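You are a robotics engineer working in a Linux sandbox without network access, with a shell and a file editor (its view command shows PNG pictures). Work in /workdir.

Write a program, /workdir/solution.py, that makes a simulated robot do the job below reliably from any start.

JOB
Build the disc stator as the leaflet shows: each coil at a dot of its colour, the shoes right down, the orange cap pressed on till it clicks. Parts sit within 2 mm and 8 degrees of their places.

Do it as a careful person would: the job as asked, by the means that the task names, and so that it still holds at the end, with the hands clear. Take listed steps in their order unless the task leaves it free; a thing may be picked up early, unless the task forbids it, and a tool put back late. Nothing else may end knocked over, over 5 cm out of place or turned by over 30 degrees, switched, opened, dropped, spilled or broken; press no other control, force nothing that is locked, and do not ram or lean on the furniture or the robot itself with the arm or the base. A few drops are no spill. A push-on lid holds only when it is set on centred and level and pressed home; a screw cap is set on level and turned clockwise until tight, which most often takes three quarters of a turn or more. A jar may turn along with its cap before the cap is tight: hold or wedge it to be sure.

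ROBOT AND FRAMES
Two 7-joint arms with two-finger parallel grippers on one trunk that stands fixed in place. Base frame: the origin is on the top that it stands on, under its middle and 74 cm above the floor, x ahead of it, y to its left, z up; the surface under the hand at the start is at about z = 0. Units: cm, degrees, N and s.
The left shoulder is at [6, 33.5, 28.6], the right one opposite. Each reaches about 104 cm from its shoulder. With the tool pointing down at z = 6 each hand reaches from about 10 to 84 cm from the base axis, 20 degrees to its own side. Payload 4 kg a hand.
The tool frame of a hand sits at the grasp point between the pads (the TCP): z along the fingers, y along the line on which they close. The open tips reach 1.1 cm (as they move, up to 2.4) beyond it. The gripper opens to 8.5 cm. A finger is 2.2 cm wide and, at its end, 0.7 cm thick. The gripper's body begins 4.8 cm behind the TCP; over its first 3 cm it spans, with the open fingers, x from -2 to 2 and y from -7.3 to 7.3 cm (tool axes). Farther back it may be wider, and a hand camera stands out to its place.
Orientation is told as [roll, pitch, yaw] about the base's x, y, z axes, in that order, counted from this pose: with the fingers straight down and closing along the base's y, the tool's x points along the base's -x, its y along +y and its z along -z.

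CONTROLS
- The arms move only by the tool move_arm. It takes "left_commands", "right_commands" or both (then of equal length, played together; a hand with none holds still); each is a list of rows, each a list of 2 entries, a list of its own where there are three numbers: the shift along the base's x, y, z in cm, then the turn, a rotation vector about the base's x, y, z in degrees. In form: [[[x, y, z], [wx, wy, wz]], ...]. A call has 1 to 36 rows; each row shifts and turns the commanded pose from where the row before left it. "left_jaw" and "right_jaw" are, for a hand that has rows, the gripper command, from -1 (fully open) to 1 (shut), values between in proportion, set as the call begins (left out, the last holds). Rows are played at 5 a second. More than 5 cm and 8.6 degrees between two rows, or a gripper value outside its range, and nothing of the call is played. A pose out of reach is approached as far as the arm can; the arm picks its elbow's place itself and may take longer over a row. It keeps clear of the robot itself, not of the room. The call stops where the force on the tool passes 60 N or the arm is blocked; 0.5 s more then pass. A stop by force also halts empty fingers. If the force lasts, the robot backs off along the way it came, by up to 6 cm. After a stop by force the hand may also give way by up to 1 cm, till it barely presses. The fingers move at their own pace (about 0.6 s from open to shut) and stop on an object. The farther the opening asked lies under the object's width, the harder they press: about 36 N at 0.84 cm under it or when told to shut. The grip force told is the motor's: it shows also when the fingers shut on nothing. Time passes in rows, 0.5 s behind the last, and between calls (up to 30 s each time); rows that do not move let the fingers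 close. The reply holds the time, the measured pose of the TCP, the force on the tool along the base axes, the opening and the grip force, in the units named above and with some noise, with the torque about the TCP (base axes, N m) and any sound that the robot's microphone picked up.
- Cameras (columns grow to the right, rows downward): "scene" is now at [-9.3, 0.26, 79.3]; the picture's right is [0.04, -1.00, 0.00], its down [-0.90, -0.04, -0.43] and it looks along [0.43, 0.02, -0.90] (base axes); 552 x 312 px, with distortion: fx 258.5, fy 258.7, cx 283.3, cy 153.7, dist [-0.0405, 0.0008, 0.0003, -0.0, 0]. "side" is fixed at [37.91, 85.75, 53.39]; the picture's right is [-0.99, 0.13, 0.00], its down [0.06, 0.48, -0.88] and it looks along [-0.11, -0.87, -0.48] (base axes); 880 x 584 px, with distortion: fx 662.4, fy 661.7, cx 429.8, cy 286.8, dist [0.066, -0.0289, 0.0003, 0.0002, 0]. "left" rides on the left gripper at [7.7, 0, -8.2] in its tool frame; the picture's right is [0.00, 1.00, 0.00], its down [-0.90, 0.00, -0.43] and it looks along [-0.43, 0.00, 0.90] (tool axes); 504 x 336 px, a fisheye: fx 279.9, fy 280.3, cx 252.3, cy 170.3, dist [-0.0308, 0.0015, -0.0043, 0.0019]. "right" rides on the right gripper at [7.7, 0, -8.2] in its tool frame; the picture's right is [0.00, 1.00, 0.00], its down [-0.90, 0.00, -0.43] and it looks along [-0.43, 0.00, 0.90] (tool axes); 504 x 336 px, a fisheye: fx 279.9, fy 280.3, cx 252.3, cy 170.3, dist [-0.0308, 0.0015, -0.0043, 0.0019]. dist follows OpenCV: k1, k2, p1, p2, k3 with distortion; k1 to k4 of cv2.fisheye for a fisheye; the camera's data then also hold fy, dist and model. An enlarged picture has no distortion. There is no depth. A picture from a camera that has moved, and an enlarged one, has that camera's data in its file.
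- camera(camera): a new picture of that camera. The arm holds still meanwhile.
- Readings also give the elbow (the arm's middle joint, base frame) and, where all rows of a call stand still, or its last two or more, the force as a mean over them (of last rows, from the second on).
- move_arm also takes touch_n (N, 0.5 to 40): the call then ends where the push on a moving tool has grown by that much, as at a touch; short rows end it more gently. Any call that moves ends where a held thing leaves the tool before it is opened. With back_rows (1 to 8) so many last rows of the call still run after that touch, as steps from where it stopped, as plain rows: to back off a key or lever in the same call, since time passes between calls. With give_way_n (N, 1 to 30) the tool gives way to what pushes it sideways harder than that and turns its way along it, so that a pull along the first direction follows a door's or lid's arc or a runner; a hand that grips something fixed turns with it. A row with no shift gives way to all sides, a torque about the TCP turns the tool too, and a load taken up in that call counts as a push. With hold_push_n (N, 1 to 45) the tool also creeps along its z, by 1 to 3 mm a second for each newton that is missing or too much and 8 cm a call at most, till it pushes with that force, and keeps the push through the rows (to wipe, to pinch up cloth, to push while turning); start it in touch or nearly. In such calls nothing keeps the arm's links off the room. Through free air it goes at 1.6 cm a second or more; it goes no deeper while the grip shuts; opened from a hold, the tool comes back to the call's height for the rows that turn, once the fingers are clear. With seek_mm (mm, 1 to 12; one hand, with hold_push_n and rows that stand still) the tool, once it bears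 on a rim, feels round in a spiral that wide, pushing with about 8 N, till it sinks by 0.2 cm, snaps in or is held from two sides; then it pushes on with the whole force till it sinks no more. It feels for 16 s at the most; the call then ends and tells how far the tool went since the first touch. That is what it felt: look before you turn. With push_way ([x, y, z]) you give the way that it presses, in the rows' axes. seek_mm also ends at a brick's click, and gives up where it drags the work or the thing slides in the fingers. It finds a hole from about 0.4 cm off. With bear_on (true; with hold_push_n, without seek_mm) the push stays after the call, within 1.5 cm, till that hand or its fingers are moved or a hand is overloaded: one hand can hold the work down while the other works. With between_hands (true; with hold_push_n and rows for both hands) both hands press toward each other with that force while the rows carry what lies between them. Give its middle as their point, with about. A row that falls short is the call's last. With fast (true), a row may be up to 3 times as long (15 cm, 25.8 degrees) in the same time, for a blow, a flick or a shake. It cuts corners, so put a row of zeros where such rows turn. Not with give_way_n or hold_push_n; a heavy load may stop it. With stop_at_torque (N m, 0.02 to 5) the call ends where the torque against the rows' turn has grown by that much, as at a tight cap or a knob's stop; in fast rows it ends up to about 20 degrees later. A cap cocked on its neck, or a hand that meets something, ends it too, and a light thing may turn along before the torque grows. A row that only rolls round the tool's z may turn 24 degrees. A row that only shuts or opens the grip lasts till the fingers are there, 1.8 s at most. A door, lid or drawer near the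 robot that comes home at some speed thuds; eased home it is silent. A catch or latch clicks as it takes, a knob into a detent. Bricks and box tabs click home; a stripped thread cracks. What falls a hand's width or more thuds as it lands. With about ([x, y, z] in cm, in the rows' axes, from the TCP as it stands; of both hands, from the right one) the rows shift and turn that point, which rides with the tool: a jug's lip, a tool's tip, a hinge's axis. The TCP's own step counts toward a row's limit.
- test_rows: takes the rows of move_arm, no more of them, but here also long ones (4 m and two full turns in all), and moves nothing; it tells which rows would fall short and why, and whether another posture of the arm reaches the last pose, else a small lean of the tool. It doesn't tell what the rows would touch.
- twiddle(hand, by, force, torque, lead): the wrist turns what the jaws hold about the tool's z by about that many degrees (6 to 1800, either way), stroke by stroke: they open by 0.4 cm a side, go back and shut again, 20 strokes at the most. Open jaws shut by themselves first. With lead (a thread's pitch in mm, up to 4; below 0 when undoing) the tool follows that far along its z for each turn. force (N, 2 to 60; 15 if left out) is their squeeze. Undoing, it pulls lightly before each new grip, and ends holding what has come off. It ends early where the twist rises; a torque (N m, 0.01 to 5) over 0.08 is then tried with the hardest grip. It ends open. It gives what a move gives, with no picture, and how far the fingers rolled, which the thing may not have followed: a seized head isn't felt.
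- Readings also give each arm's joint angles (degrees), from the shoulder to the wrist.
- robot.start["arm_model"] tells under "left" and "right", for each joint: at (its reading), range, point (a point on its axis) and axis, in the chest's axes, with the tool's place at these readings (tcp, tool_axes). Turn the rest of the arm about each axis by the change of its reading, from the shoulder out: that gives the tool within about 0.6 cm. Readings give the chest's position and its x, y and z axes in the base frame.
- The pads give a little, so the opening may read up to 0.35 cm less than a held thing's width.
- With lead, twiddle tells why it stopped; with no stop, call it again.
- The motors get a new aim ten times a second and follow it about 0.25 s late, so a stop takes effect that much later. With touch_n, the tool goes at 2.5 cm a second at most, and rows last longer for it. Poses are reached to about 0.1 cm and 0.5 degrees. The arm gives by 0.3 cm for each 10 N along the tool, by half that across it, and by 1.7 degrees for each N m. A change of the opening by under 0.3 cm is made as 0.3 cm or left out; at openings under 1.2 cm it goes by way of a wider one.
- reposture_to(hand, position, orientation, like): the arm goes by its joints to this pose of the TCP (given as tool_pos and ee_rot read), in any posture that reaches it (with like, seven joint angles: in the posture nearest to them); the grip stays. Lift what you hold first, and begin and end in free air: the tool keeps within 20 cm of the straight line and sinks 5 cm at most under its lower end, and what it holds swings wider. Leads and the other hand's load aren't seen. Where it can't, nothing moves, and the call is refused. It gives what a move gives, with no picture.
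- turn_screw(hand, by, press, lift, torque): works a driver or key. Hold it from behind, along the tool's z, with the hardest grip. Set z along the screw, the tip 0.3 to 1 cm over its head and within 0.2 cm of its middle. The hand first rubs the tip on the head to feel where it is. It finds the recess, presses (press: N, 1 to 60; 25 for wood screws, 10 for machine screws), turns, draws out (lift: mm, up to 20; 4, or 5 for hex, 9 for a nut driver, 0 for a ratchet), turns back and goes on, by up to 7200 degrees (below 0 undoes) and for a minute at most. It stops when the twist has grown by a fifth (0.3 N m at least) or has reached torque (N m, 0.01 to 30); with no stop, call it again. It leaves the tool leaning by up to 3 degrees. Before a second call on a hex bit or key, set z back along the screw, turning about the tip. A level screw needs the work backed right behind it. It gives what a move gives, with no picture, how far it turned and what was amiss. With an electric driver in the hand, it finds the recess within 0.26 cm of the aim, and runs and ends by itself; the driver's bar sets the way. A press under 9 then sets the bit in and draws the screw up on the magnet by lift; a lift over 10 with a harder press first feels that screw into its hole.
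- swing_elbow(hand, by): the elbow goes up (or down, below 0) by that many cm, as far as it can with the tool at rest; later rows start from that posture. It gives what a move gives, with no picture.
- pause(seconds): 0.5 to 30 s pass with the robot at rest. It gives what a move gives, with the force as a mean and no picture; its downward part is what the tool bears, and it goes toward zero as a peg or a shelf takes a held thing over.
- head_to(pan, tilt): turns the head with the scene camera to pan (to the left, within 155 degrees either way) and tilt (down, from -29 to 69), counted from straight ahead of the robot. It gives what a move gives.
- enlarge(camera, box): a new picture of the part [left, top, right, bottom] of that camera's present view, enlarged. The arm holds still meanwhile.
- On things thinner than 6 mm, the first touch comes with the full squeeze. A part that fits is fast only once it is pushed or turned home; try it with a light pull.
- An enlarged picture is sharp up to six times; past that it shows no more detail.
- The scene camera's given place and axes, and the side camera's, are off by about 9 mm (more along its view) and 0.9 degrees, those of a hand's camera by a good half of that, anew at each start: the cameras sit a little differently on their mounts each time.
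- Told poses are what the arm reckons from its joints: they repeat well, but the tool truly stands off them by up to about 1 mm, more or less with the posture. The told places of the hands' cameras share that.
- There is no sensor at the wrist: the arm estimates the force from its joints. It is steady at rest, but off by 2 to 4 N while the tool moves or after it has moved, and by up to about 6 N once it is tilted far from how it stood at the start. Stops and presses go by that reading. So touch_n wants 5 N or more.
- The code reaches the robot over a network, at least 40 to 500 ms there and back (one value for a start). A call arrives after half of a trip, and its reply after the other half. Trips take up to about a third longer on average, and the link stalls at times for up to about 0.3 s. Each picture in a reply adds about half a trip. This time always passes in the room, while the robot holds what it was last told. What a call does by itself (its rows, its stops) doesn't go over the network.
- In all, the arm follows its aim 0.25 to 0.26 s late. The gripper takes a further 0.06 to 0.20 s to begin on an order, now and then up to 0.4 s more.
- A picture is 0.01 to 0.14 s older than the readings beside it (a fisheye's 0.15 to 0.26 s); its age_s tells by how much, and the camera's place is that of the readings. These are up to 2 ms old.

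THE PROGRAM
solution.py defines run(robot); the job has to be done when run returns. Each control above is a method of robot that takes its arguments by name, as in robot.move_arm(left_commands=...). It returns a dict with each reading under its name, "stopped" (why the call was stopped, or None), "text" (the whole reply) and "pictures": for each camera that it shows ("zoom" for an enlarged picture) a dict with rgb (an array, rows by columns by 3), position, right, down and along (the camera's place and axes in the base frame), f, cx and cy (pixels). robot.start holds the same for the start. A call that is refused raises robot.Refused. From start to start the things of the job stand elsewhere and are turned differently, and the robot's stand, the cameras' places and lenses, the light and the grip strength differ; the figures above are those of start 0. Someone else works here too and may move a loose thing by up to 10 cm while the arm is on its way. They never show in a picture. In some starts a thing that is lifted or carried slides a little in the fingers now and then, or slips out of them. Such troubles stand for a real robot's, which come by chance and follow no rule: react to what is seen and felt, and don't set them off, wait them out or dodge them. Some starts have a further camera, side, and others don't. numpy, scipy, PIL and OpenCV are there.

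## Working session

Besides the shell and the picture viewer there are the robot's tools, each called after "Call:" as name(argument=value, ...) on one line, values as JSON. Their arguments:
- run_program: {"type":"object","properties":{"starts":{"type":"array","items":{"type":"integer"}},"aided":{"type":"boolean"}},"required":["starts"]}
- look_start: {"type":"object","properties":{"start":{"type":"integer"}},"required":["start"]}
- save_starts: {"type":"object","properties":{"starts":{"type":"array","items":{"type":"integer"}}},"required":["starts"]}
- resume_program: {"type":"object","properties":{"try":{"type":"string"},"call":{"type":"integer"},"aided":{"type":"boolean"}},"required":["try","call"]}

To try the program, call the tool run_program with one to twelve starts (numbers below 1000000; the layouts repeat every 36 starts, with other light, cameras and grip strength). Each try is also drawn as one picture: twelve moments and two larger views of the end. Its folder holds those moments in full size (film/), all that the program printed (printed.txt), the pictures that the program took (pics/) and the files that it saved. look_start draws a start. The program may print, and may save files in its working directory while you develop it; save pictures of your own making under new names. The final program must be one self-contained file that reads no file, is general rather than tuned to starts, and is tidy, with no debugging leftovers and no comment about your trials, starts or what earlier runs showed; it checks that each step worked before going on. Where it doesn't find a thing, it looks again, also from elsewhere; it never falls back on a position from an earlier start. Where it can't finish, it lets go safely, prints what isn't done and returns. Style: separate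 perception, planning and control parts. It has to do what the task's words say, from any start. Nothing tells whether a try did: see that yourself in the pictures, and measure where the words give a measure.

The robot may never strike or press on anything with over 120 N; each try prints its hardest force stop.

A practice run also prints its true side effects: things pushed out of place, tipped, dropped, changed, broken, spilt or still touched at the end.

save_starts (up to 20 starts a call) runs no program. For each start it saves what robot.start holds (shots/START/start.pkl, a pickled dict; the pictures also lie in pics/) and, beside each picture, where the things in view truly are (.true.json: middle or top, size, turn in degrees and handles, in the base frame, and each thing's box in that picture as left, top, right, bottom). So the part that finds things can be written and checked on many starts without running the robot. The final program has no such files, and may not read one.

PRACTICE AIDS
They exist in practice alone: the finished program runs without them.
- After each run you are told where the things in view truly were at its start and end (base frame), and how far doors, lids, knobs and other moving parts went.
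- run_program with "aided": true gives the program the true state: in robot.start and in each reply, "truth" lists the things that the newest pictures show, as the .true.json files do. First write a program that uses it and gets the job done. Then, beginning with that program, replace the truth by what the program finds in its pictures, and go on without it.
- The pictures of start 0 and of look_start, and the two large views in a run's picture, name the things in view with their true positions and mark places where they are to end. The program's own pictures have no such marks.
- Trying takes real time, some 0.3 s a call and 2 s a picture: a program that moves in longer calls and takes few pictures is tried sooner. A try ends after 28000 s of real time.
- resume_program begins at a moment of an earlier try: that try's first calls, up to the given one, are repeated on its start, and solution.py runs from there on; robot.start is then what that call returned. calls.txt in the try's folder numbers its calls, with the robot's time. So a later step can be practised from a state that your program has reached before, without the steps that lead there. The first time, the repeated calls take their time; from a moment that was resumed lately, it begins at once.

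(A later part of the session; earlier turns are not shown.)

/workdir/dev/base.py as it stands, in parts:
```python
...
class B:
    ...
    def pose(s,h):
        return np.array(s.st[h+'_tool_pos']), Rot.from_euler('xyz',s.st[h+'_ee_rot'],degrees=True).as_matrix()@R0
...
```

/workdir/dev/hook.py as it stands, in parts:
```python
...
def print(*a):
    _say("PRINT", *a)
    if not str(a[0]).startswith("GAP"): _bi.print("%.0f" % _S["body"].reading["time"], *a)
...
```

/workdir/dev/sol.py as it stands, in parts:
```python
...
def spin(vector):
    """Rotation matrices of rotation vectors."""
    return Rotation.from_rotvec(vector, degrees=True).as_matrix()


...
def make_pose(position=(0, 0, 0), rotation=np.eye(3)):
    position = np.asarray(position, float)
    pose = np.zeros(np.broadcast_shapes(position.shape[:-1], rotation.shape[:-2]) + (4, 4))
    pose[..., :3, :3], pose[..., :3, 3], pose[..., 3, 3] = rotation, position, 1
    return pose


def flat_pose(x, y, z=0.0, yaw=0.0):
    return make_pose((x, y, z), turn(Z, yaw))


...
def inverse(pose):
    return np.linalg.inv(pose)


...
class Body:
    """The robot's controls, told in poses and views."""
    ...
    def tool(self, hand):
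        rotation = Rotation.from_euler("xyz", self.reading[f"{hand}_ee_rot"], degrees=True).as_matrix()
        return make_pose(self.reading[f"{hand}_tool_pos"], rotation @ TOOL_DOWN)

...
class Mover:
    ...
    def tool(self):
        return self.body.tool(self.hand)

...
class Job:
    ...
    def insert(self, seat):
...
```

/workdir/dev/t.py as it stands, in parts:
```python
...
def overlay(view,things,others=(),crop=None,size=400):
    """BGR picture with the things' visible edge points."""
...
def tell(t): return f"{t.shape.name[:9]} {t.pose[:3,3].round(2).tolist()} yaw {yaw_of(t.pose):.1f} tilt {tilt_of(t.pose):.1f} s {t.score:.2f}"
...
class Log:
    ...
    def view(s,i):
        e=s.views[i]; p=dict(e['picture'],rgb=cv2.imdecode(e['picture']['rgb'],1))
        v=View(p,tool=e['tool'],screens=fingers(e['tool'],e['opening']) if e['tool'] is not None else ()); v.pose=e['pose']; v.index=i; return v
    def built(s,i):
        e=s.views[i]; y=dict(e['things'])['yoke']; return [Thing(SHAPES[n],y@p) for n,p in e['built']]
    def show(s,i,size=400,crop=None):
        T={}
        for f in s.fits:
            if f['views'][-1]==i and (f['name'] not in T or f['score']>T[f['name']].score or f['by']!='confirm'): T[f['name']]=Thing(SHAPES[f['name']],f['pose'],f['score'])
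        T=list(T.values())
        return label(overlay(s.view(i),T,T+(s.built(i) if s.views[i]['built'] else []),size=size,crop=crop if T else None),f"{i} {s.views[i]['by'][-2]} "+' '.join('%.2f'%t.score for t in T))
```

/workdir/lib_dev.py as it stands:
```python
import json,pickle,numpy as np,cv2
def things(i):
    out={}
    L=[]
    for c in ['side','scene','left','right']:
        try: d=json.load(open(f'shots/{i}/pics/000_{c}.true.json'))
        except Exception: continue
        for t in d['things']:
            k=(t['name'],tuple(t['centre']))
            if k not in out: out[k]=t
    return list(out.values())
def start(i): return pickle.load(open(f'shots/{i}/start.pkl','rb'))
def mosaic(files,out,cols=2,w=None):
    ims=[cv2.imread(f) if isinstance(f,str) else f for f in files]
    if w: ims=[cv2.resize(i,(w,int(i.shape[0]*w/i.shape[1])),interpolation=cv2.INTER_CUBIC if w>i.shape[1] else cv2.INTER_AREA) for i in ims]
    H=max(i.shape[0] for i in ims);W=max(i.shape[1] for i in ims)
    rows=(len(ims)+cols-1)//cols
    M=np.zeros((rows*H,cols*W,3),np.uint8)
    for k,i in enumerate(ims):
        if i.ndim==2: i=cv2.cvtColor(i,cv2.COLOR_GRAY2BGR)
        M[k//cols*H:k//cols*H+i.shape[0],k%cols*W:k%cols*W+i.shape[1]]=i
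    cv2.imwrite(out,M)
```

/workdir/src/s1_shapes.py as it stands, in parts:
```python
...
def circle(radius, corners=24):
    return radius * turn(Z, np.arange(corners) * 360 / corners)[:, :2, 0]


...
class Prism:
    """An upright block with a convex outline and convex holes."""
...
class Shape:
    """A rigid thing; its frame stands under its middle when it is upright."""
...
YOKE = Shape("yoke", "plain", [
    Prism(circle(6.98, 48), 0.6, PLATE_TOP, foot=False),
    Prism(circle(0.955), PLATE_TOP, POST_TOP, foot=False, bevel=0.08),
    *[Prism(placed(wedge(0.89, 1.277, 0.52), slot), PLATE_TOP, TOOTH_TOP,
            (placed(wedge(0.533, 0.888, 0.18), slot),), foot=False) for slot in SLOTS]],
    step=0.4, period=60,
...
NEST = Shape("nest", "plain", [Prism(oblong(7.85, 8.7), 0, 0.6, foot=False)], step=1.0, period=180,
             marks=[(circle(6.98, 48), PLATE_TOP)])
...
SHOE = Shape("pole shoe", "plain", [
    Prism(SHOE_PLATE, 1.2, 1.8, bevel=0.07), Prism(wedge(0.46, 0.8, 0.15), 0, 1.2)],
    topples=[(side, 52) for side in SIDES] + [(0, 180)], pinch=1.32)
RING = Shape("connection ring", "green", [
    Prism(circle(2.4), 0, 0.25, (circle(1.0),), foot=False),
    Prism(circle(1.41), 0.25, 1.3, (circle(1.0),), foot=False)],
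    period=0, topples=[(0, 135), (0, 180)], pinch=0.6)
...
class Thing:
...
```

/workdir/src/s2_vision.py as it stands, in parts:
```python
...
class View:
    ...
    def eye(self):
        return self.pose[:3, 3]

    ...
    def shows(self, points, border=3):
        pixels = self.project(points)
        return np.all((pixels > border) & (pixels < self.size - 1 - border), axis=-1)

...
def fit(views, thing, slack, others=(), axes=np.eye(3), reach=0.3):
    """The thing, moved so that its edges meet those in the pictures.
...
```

```bash
cd /workdir; cut -c1-330 runs/009_start0/log.txt | head -130; tail -1 runs/009_start0/log.txt
```

```text
   1.4   #1 move_arm l 3  [43.72, 14.24, 41.03] F [-1.0, 0.0, -1.0] o 8.5 q3 -45 q7 141 
   3.0   #2 move_arm r 3  [43.25, -15.62, 40.98] F [-1.0, -1.0, -2.0] o 8.5 q3 -44 q7 144 
   8.2   #3 reposture_to l 0  [3.37, 62.87, 41.0] F [-1.0, 1.0, 1.0] o 8.5 q3 4 q7 130 
  23.1   #4 reposture_to r 0  [3.37, -62.93, 40.99] F [-0.0, -1.0, -1.0] o 8.5 q3 1 q7 -130 
  24.7   #5 head_to r 0 {'pan': 0, 'tilt': 55} [3.38, -62.94, 40.98] F [-0.0, -1.0, -1.0] o 8.5 q3 1 q7 -130 
  32.2   #7 head_to r 0 {'pan': np.float64(1.46), 'tilt': 55} [3.38, -62.94, 40.98] F [-0.0, -1.0, -1.0] o 8.5 q3 1 q7 -130 
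  32.2 known nest [28.55, 1.92, -0.04] yaw -0.6 tilt 1.2 s 0.91
  32.2 known yoke [28.55, 1.92, -0.04] yaw -0.6 tilt 1.2 s 1.00
  32.2 known leaflet [57.98, 4.74, 13.14] yaw -2.9 tilt 57.0 s 0.70
  32.2 known tray [26.69, 28.66, -0.02] yaw -1.2 tilt 1.7 s 0.72
  32.2 known insulatin [39.36, 17.8, -0.02] yaw 46.2 tilt 1.8 s 0.84
  32.2 known red coil [37.71, -27.23, -0.01] yaw -31.4 tilt 0.9 s 0.93
  32.2 known red coil [12.18, -5.71, -0.01] yaw 60.1 tilt 1.0 s 0.90
  32.2 known yellow co [28.66, -26.5, -0.02] yaw 170.2 tilt 0.1 s 0.90
  32.2 known yellow co [16.73, -38.92, -0.01] yaw -55.5 tilt 0.8 s 0.49
  32.2 known blue coil [38.87, -16.63, -0.02] yaw 159.5 tilt 0.3 s 0.92
  32.2 known blue coil [12.8, -25.9, -0.02] yaw -113.7 tilt 0.4 s 0.89
  32.2 known pole shoe [30.37, 28.65, -0.0] yaw -0.9 tilt 0.1 s 0.86
  32.2 known pole shoe [24.52, 28.79, -0.0] yaw -1.4 tilt 0.4 s 0.85
  32.2 known pole shoe [24.44, 23.42, -0.0] yaw -1.2 tilt 0.2 s 0.82
  32.2 known pole shoe [30.3, 23.3, -0.0] yaw -0.7 tilt 0.3 s 0.82
  32.2 known pole shoe [30.45, 34.01, -0.0] yaw -2.0 tilt 0.3 s 0.82
  32.2 known pole shoe [45.66, -11.65, 0.61] yaw -106.2 tilt 54.5 s 0.72
  32.2 known connectio [41.73, -0.02, -0.01] yaw -0.0 tilt 0.4 s 0.87
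  32.2 known lock cap [48.67, -29.93, -0.01] yaw 0.0 tilt 0.5 s 0.90
  67.5   #18 move_arm l 21 {'left_jaw': -1.0} [34.35, 1.92, 16.96] F [-1.0, 2.0, -0.0] o 8.5 q3 -48 q7 116 
  67.5 match 11 yoke [29.22, 1.9, -0.42] yaw 30.0 tilt 0.3 s 0.80 [(0.15, 5), (0.14, 4)]
  71.3   #20 move_arm l 9 {'left_jaw': -1.0} [27.95, 4.86, 11.01] F [-0.0, 1.0, 0.0] o 8.5 q3 -34 q7 68 
  71.3 match 13 yoke [29.25, 2.06, -0.4] yaw 30.0 tilt 0.3 s 0.83 [(0.14, 2), (0.12, 2)]
  76.7   #22 move_arm l 17 {'left_jaw': -1.0} [26.43, 4.01, 15.02] F [-1.0, 0.0, -0.0] o 8.5 q3 12 q7 -72 
  76.7 match 15 yoke [29.02, 2.04, -0.43] yaw 29.9 tilt 0.6 s 0.80 [(0.12, 1), (0.11, 1)]
  80.5   #24 move_arm l 9 {'left_jaw': -1.0} [25.64, -3.1, 10.91] F [-1.0, 1.0, 0.0] o 8.5 q3 25 q7 -120 
  80.5 match 17 yoke [29.03, 1.88, -0.4] yaw 30.0 tilt 0.3 s 0.83 [(0.12, 1), (0.09, 4)]
  80.5 calibrated [0.25, 0.02, -0.39] [-0.18, -0.23, -0.0] [29.13, 1.97, 0.0] yaw 29.97 miss 0.34
  80.5 dots ('blue', 'red', 'yellow', 'blue', 'red', 'yellow')
  80.5 HANDLE insulatin [39.94, 17.85, -0.02] yaw 46.2 tilt 1.8 s 0.84
  87.6   #26 move_arm l 24  [42.94, 22.96, 15.38] F [-0.0, 0.0, 0.0] o 8.5 q3 -34 q7 104 
  87.6 match 19 insulatin [39.94, 18.45, 0.16] yaw 47.0 tilt 0.2 s 0.97 [(0.13, 0), (0.12, 0)]
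  90.4   #28 move_arm l 4 {'left_jaw': -0.03} [39.86, 18.39, 7.06] F [-0.0, 1.0, 0.0] o 4.38 q3 -24 q7 86 
  90.4 fit confirm [19, 21] insulatin [39.94, 18.44, 0.13] yaw 47.0 tilt 0.5 s 0.94 moved [-0.01, -0.02, -0.03] [0.2, -0.2, 0.0]
  92.6   #30 move_arm l 2 {'left_jaw': -0.03} [39.95, 18.49, 5.36] F [-1.0, 1.0, 0.0] o 4.38 q3 -23 q7 85 
  94.8   #31 move_arm l 6 {'touch_n': 7.0} [39.94, 18.41, 3.0] F [-1.0, 0.0, 1.0] o 4.38 q3 -20 q7 83 
  96.7   #32 move_arm l 1 {'left_jaw': 1.0} [39.96, 18.41, 3.05] F [-1.0, 1.0, 1.0] o 3.01 q3 -20 q7 83 
  98.0   #33 move_arm l 2  [39.99, 18.43, 6.06] F [-1.0, 1.0, 0.0] o 3.01 q3 -23 q7 85 
 101.1   #34 move_arm l 10  [29.07, 1.95, 9.84] F [-1.0, 0.0, 0.0] o 3.01 q3 -31 q7 73 
 102.5   #35 move_arm l 2  [29.17, 1.95, 9.3] F [-0.0, 0.0, 0.0] o 3.01 q3 -30 q7 72 
 102.5 fit measure_hover [23] insulatin [29.17, 1.87, 6.44] yaw 29.8 tilt 0.5 s 0.91 moved [-0.02, -0.08, 0.06] [0.3, -0.3, -0.0]
 102.5 fit measure_hover [23] yoke [29.11, 1.91, 0.05] yaw 30.0 tilt 0.0 s 0.39 moved [-0.03, -0.06, 0.05] [-0.0, -0.0, 0.1]
 104.7   #37 move_arm l 2  [29.12, 2.02, 8.63] F [-0.0, 0.0, -1.0] o 3.01 q3 -30 q7 72 
 104.7 fit measure_hover [26] insulatin [29.08, 1.96, 5.78] yaw 29.8 tilt 0.2 s 0.91 moved [-0.01, 0.02, 0.01] [-0.1, 0.1, 0.0]
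 104.7 fit measure_hover [26] yoke [29.1, 1.94, 0.04] yaw 30.2 tilt 0.0 s 0.41 moved [-0.04, -0.03, 0.04] [-0.0, -0.0, 0.2]
 106.9   #39 move_arm l 2  [29.17, 1.97, 8.39] F [0.0, 0.0, -0.0] o 3.01 q3 -30 q7 72 
 109.3   #40 move_arm l 7 {'touch_n': 7.0} [29.11, 1.98, 7.72] F [-0.0, -1.0, 0.0] o 3.01 q3 -29 q7 71 
 114.0   #41 move_arm l 19 {'touch_n': 7.0} [29.13, 1.99, 4.43] F [-2.0, -0.0, 0.0] o 3.01 q3 -25 q7 67  || left joints allow a turn about the tool's z of: [140.0, -340.0] ; stopped in row 19 (left hand): the force on the tool changed by as much as was asked; the commanded pose now lies on the row's line, as far along as the too
 114.0 PRINT GAP insulating disc True 0.13 entry 3.9
 115.6   #42 move_arm l 1 {'left_jaw': 0.16} [29.13, 1.99, 4.44] F [-1.0, 0.0, 0.0] o 3.57 q3 -25 q7 67 
 117.4   #43 move_arm l 4  [29.04, 2.02, 9.47] F [-1.0, 0.0, -1.0] o 3.57 q3 -31 q7 72 
 117.4 HANDLE red coil [38.29, -27.18, -0.01] yaw -31.4 tilt 0.9 s 0.93
 124.1   #45 move_arm l 23  [32.93, -29.45, 10.05] F [-0.0, 1.0, 0.0] o 3.57 q3 19 q7 -87 
 124.1 match 30 red coil [39.12, -27.48, 0.16] yaw -28.7 tilt 0.2 s 0.95 [(0.51, 85), (0.5, 85), (0.45, 94)]
 127.7   #47 move_arm l 7 {'left_jaw': -0.08} [39.2, -27.48, 7.83] F [-1.0, -0.0, 1.0] o 4.55 q3 19 q7 -116 
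 127.7 fit confirm [30, 32] red coil [39.12, -27.44, 0.21] yaw -29.1 tilt 0.7 s 0.88 moved [-0.01, 0.03, 0.05] [0.4, -0.4, -0.4]
 129.9   #49 move_arm l 2 {'left_jaw': -0.08} [39.11, -27.48, 6.06] F [-1.0, -1.0, 0.0] o 4.55 q3 19 q7 -115 
 132.0   #50 move_arm l 6 {'touch_n': 7.0} [39.14, -27.4, 3.86] F [-1.0, -0.0, 1.0] o 4.55 q3 19 q7 -115 
 134.1   #51 move_arm l 1 {'left_jaw': 1.0} [39.16, -27.47, 3.93] F [-2.0, -0.0, 1.0] o 3.25 q3 19 q7 -115 
 135.5   #52 move_arm l 2  [39.11, -27.41, 6.83] F [-2.0, 2.0, -0.0] o 3.25 q3 19 q7 -116 
 139.1   #53 move_arm l 12  [29.19, -2.16, 10.78] F [-2.0, 0.0, -1.0] o 3.25 q3 6 q7 -52 
 140.5   #54 move_arm l 2  [29.08, -2.25, 8.58] F [-1.0, 0.0, 0.0] o 3.25 q3 5 q7 -52 
 140.5 fit measure_hover [34] red coil [29.03, -2.22, 4.85] yaw -89.7 tilt 0.2 s 0.78 moved [-0.05, 0.03, -0.01] [-0.1, -0.4, 0.6]
 140.5 fit measure_hover [34] yoke [29.16, 1.99, 0.07] yaw 30.1 tilt 0.1 s 0.83 moved [0.03, 0.02, 0.07] [-0.0, 0.1, 0.1]
 142.6   #56 move_arm l 2  [29.26, -2.27, 8.01] F [-1.0, 1.0, 0.0] o 3.25 q3 5 q7 -51 
 142.6 fit measure_hover [37] red coil [29.2, -2.24, 4.3] yaw -89.2 tilt 0.4 s 0.79 moved [-0.02, 0.0, 0.02] [0.1, -0.0, 0.5]
 142.6 fit measure_hover [37] yoke [29.15, 1.98, 0.06] yaw 30.1 tilt 0.0 s 0.83 moved [0.02, 0.01, 0.06] [-0.0, 0.0, 0.1]
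 144.8   #58 move_arm l 2  [29.26, -2.29, 7.93] F [-1.0, -0.0, 1.0] o 3.25 q3 4 q7 -50 
 147.4   #59 move_arm l 8 {'touch_n': 7.0} [29.26, -2.25, 7.11] F [-1.0, -0.0, 0.0] o 3.25 q3 5 q7 -50 
 150.6   #60 move_arm l 10 {'touch_n': 7.0} [29.24, -2.26, 5.55] F [-1.0, 1.0, 2.0] o 3.25 q3 5 q7 -50  || left joints allow a turn about the tool's z of: [290.0, -180.0] ; stopped in row 10 (left hand): the force on the tool changed by as much as was asked; the commanded pose now lies on the row's line, as far along as the tool
 150.6 PRINT GAP red coil True 0.14 entry 2.22
 152.0   #61 move_arm l 1 {'left_jaw': 0.11} [29.25, -2.27, 5.55] F [-1.0, 1.0, 2.0] o 3.81 q3 5 q7 -50 
 153.8   #62 move_arm l 4  [29.25, -2.26, 10.6] F [-2.0, 1.0, 0.0] o 3.81 q3 5 q7 -51 
 153.8 HANDLE blue coil [39.44, -16.58, -0.02] yaw 159.5 tilt 0.3 s 0.92
 159.2   #64 move_arm l 17  [42.37, -11.46, 10.05] F [-1.0, 0.0, 1.0] o 3.81 q3 -33 q7 61 
 159.2 match 41 blue coil [40.1, -16.71, 0.16] yaw 159.6 tilt 0.2 s 0.92 [(0.44, 0), (0.42, 85), (0.42, 0)]
 161.9   #66 move_arm l 3 {'left_jaw': -0.08} [40.07, -16.8, 7.71] F [-1.0, 1.0, 1.0] o 4.58 q3 -22 q7 42 
 161.9 fit confirm [41, 43] blue coil [40.13, -16.61, 0.24] yaw 160.4 tilt 2.9 s 0.78 moved [0.02, 0.05, 0.07] [2.9, -0.3, 0.8]
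 164.1   #68 move_arm l 2 {'left_jaw': -0.08} [40.15, -16.57, 6.25] F [-0.0, 0.0, 1.0] o 4.58 q3 -22 q7 41 
 166.4   #69 move_arm l 7 {'touch_n': 7.0} [40.13, -16.62, 3.8] F [-1.0, 0.0, 0.0] o 4.58 q3 -22 q7 40 
 168.5   #70 move_arm l 1 {'left_jaw': 1.0} [40.14, -16.65, 3.87] F [-1.0, 0.0, 0.0] o 3.29 q3 -22 q7 40 
 169.8   #71 move_arm l 2  [40.14, -16.65, 6.87] F [-2.0, 1.0, -0.0] o 3.29 q3 -22 q7 41 
 172.8   #72 move_arm l 10  [25.56, -0.11, 10.59] F [-2.0, 1.0, 1.0] o 3.25 q3 -13 q7 -8 
 174.2   #73 move_arm l 2  [25.44, -0.18, 8.44] F [0.0, 0.0, 0.0] o 3.25 q3 -12 q7 -9 
 174.2 fit measure_hover [45] blue coil [25.46, -0.26, 4.81] yaw -150.3 tilt 0.9 s 0.26 moved [0.05, -0.12, 0.01] [0.5, 0.4, -0.1]
 174.2 fit measure_hover [45] yoke [29.15, 1.92, 0.06] yaw 30.1 tilt 0.1 s 0.84 moved [0.02, -0.05, 0.06] [0.1, 0.0, 0.1]
 176.4   #75 move_arm l 2  [25.5, -0.1, 8.03] F [0.0, -0.0, -0.0] o 3.25 q3 -12 q7 -10 
 176.4 fit measure_hover [48] blue coil [25.55, -0.3, 4.11] yaw -150.1 tilt 0.6 s 0.73 moved [0.0, -0.08, -0.3] [-0.7, -0.7, -0.2]
 176.4 fit measure_hover [48] yoke [29.14, 1.94, 0.07] yaw 30.1 tilt 0.1 s 0.83 moved [0.0, -0.03, 0.07] [0.1, 0.0, 0.2]
 178.6   #77 move_arm l 2  [25.5, -0.06, 8.08] F [-1.0, -1.0, 1.0] o 3.25 q3 -12 q7 -10 
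 181.2   #78 move_arm l 8 {'touch_n': 7.0} [25.53, -0.06, 7.43] F [-0.0, -4.0, -0.0] o 3.25 q3 -11 q7 -10 
 184.2   #79 move_arm l 11 {'touch_n': 7.0} [25.52, 0.0, 5.91] F [-1.0, -2.0, -0.0] o 3.25 q3 -11 q7 -10  || left joints allow a turn about the tool's z of: [240.0, -230.0] ; stopped in row 10 (left hand): the force on the tool changed by as much as was asked; the commanded pose now lies on the row's line, as far along as the to
 184.2 PRINT GAP blue coil True 0.27 entry 2.22
 193.2   #80 move_arm l 3 {'hold_push_n': 10, 'seek_mm': 3} [25.42, -0.33, 5.85] F [-0.0, 0.0, 2.0] o 3.25 q3 -10 q7 -11  || left_mean force: [-1.05, -0.01, 7.49] ; right_mean force: [-0.25, -1.52, -1.17] ; left joints allow a turn about the tool's z of: [240.0, -230.0] ; the left tool went since the first touch: [-0.09, -0.32, 
 193.2 PRINT GAP after seek 0.2
 194.6   #81 move_arm l 1 {'left_jaw': 0.1} [25.42, -0.34, 5.85] F [-1.0, -1.0, 1.0] o 3.88 q3 -10 q7 -11 
 196.5   #82 move_arm l 4  [25.41, -0.32, 10.87] F [-1.0, 0.0, 0.0] o 3.88 q3 -12 q7 -9 
 196.5 HANDLE yellow co [29.24, -26.45, -0.02] yaw 170.2 tilt 0.1 s 0.90
 200.2   #84 move_arm l 9  [32.18, -21.46, 10.11] F [-1.0, -0.0, -0.0] o 3.88 q3 -33 q7 47 
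 200.2 match 52 yellow co [29.72, -26.93, 0.17] yaw 169.3 tilt 0.2 s 0.93 [(0.54, 89), (0.49, 0), (0.45, 92)]
 203.1   #86 move_arm l 4 {'left_jaw': -0.08} [29.7, -26.91, 7.8] F [-0.0, 1.0, 0.0] o 4.58 q3 -21 q7 22 
 203.1 fit confirm [52, 54] yellow co [29.66, -26.95, 0.21] yaw 170.5 tilt 1.5 s 0.89 moved [-0.04, -0.02, 0.05] [-0.3, 1.6, 1.2]
 206.0   #88 move_arm l 2 {'left_jaw': -0.08} [29.72, -26.97, 6.13] F [-2.0, 0.0, 0.0] o 4.58 q3 -20 q7 21 
 209.0   #89 move_arm l 6 {'touch_n': 7.0} [29.61, -26.95, 3.93] F [-1.0, 1.0, 0.0] o 4.58 q3 -20 q7 21 
 210.6   #90 move_arm l 1 {'left_jaw': 1.0} [29.61, -26.95, 3.91] F [-1.0, 1.0, 0.0] o 3.25 q3 -20 q7 21 
 212.2   #91 move_arm l 2  [29.65, -27.01, 6.91] F [-1.0, -0.0, -1.0] o 3.25 q3 -20 q7 21 
 218.1   #92 move_arm l 24  [32.76, -0.09, 10.64] F [-1.0, 1.0, -0.0] o 3.25 q3 17 q7 -98 
 219.5   #93 move_arm l 2  [32.79, -0.07, 8.61] F [-2.0, 0.0, 1.0] o 3.25 q3 17 q7 -98 
 219.5 fit measure_hover [56] yellow co [32.71, -0.04, 4.92] yaw -30.7 tilt 1.0 s 0.72 moved [-0.08, 0.01, 0.01] [0.8, -0.2, -0.9]
 219.5 fit measure_hover [56] yoke [29.05, 1.89, 0.06] yaw 30.4 tilt 0.1 s 0.82 moved [-0.08, -0.08, 0.06] [-0.1, -0.0, 0.4]
 221.7   #95 move_arm l 2  [32.81, -0.19, 8.02] F [-2.0, 2.0, 0.0] o 3.25 q3 16 q7 -97 
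 221.7 fit measure_hover [59] yellow co [32.7, -0.21, 4.32] yaw -29.7 tilt 0.2 s 0.72 moved [-0.0, 0.02, -0.01] [0.4, 0.0, 0.1]
 221.7 fit measure_hover [59] yoke [29.05, 1.91, 0.04] yaw 30.4 tilt 0.1 s 0.80 moved [-0.08, -0.06, 0.04] [-0.1, -0.0, 0.5]
 224.0   #97 move_arm l 2  [32.8, -0.12, 7.75] F [-2.0, 1.0, 1.0] o 3.25 q3 16 q7 -97 
 226.4   #98 move_arm l 7 {'touch_n': 7.0} [32.83, -0.1, 7.19] F [-1.0, 4.0, 1.0] o 3.25 q3 15 q7 -96 
 229.6   #99 move_arm l 11 {'touch_n': 7.0} [32.83, -0.1, 5.56] F [-1.0, 2.0, 2.0] o 3.25 q3 14 q7 -96  || left joints allow a turn about the tool's z of: [350.0, -120.0] ; stopped in row 11 (left hand): the force on the tool changed by as much as was asked; the commanded pose now lies on the row's line, as far along as the tool
 229.6 PRINT GAP yellow coil True 0.17 entry 2.22
 240.1   #100 move_arm l 3 {'hold_push_n': 10, 'seek_mm': 3} [32.8, 0.24, 5.48] F [-1.0, 1.0, -0.0] o 3.25 q3 13 q7 -94  || left_mean force: [-1.12, 1.4, 7.98] ; right_mean force: [-0.27, -1.65, -1.14] ; left joints allow a turn about the tool's z of: [350.0, -120.0] ; the left tool went since the first touch: [-0.03, 0.34, -0.0
 240.1 PRINT GAP after seek 0.09
 241.4   #101 move_arm l 1 {'left_jaw': 0.11} [32.85, 0.22, 5.49] F [-0.0, -0.0, 0.0] o 3.74 q3 13 q7 -94 
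 243.3   #102 move_arm l 4  [32.77, 0.22, 10.51] F [-2.0, 1.0, 1.0] o 3.81 q3 16 q7 -96 
 243.3 HANDLE red coil [12.75, -5.66, -0.01] yaw 60.1 tilt 1.0 s 0.90
 243.3 PRINT no way was found to take the red coil
 243.3 HANDLE red coil [12.75, -5.66, -0.01] yaw 60.1 tilt 1.0 s 0.90
 250.6 END calls 104 real 475 cpu 36
```

```bash
cd /workdir
cat > /tmp/v5.py <<'E'
import sys; sys.path.insert(0,'/workdir/dev')
from t import *
L=Log('009'); ims=[L.show(i,500) for i in (23,34,45,48,56)]
for i,e in L.views.items():
    if 'survey' in e['by'] and e['picture'].get('model') is None:
        v=L.view(i); p=np.array([45.66,-11.65,.9])
        if v.shows(p): ims.append(overlay(v,[Thing(SHOE,flat_pose(*p))],crop=(p,10),size=500)); break
mosaic(ims,'/tmp/m1.png',3)
b=Body(type('R',(),dict(start=start(0)))); print([l.signs for l in b.linkages.values()])
E
python3 /tmp/v5.py; grep -n "move_arm\|pause" runs/009_start0/calls.txt | sed -n '1,2p' | cut -c1-200
```

```text
[array([-1.,  1.,  1.,  1.,  1.,  1.,  1.]), array([ 1.,  1., -1.,  1., -1.,  1., -1.])]
1:1 1.4 s move_arm
2:2 3.0 s move_arm
```

View /tmp/m1.png

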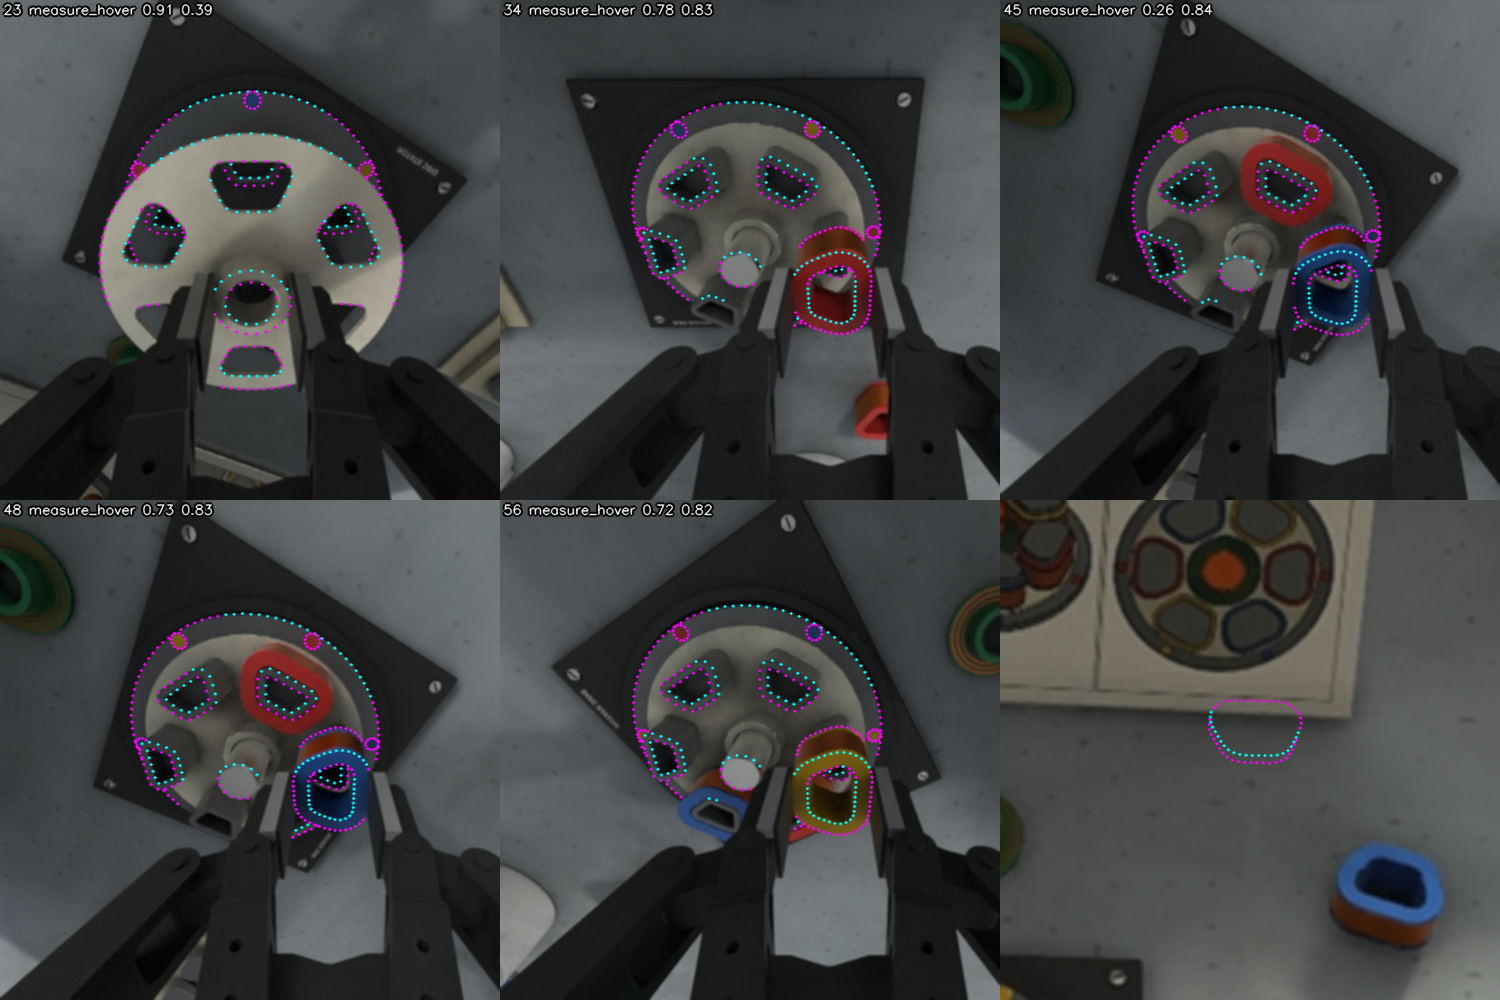

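```bash
cd /workdir; cat > /tmp/v6.py <<'E'
import sys; sys.path.insert(0,'/workdir/dev')
from t import *
L=Log('009')
mount=make_pose((.25,.02,-.39),spin((-.18,-.23,0)))
def V(i):
    v=L.view(i); v.pose=v.tool@mount@inverse(v.tool)@v.told; return v
cal=[V(i) for i in (11,13,15,17)]
W=(1,1,1,5,5,5)
y=fit(cal,Thing(YOKE,flat_pose(29.13,1.97,0,30)),W); print('yoke',tell(y))
for v in cal: print('  single',tell(fit([v],y,W)), v.eye.round(1))
for name,pr in (('plate',YOKE.prisms[:1]),('post',YOKE.prisms[1:2]),('teeth',YOKE.prisms[2:])):
    s=Shape('x','plain',pr,step=.2); print(name,tell(fit(cal,Thing(s,y.pose),(1,1,1,.1,.1,.1),others=[],reach=.15)))
s=Shape('x','plain',[Prism(circle(.1),0,.1)],step=.3,marks=YOKE.marks); print('dots',tell(fit(cal,Thing(s,y.pose),(1,1,1,.1,.1,1),others=[y],reach=.15)))
print('nest',tell(fit(cal,Thing(NEST,flat_pose(29.13,1.97,0,0)),W)))
print('ring',tell(fit([v for v in cal if v.shows(np.array([42.9,.4,1]),20)],Thing(RING,flat_pose(42.85,.35,0,0)),(1,1,1,.1,.1,.1))),[bool(v.shows(np.array([42.9,.4,1]),20)) for v in cal])
# seated parts in later views
for i,e in L.views.items():
    if e['built'] and e['by'][-2] in('insert','measure_hover'):
        v=L.view(i); B=L.built(i); yk=fit([v],Thing(YOKE,dict(e['things'])['yoke']),W,B)
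        out=[]
        for b in B:
            f=fit([v],b,(.5,.5,.5,.5,.5,3),[o for o in B if o is not b]+[yk]); rel=inverse(yk.pose@inverse(dict(e['things'])['yoke'])@b.pose)@f.pose
            out.append(f"{b.shape.name[:3]} {rel[:3,3].round(2)} {f.score:.1f}")
        print(i,tell(yk),out)
E
python3 /tmp/v6.py
```

```text
yoke yoke [29.13, 1.97, 0.02] yaw 30.0 tilt 0.2 s 0.78
  single yoke [29.13, 1.97, -0.0] yaw 30.0 tilt 0.6 s 0.80 [28.3  1.9 27.1]
  single yoke [29.14, 1.99, 0.02] yaw 30.0 tilt 0.5 s 0.83 [24.9 -0.3 21. ]
  single yoke [29.12, 1.98, -0.0] yaw 29.9 tilt 1.0 s 0.80 [32.4  4.  25. ]
  single yoke [29.14, 1.95, 0.01] yaw 30.0 tilt 0.3 s 0.83 [28.6  2.1 21. ]
plate x [29.13, 1.97, 0.02] yaw 30.0 tilt 0.2 s 0.94
post x [29.1, 1.98, 0.07] yaw 30.0 tilt 0.2 s 0.64
teeth x [29.15, 1.97, -0.11] yaw 29.9 tilt 0.2 s 0.68
dots x [29.13, 1.97, 0.07] yaw 30.0 tilt 0.2 s 0.84
nest nest [29.12, 1.99, 0.05] yaw 0.5 tilt 1.8 s 0.77
ring connectio [42.56, 0.37, 0.39] yaw -0.0 tilt 0.0 s 0.82 [False, True, False, False]
29 yoke [29.1, 1.96, 0.1] yaw 30.1 tilt 0.3 s 0.85 ['ins [-0.03  0.01  0.08] 0.8']
34 yoke [29.15, 1.99, 0.08] yaw 30.2 tilt 0.3 s 0.65 ['ins [ 0.02 -0.01  0.07] 0.7']
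37 yoke [29.14, 1.98, 0.07] yaw 30.2 tilt 0.3 s 0.67 ['ins [ 0.02 -0.01  0.07] 0.6']
40 yoke [29.17, 1.98, 0.05] yaw 30.1 tilt 0.2 s 0.84 ['ins [ 0.02 -0.02  0.09] 0.7', 'red [0.03 0.08 0.22] 0.9']
45 yoke [29.14, 1.93, 0.07] yaw 30.2 tilt 0.3 s 0.69 ['ins [-0.01 -0.03  0.07] 0.6', 'red [0.07 0.02 0.18] 0.9']
48 yoke [29.13, 1.95, 0.08] yaw 30.2 tilt 0.4 s 0.71 ['ins [-0.   -0.02  0.06] 0.6', 'red [0.07 0.02 0.18] 0.9']
51 yoke [29.07, 1.85, 0.05] yaw 30.5 tilt 0.3 s 0.85 ['ins [-0.01 -0.    0.08] 0.7', 'red [ 0.04 -0.    0.2 ] 0.9', 'blu [0.   0.11 0.27] 0.9']
56 yoke [29.05, 1.88, 0.08] yaw 30.5 tilt 0.3 s 0.69 ['ins [0.03 0.03 0.06] 0.7', 'red [-0.02  0.02  0.05] 0.2', 'blu [ 0.05  0.01 -0.04] 0.3']
59 yoke [29.06, 1.9, 0.06] yaw 30.5 tilt 0.4 s 0.67 ['ins [0.03 0.03 0.06] 0.6', 'red [ 0.03 -0.07 -0.03] 0.2', 'blu [ 0.05  0.11 -0.06] 0.2']
62 yoke [29.04, 2.07, 0.04] yaw 31.2 tilt 0.4 s 0.86 ['ins [0.   0.   0.07] 0.6', 'red [-0.04  0.04  0.16] 0.8', 'blu [-0.05 -0.02  0.12] 0.7', 'yel [-0.02  0.06  0.18] 0.9']
```

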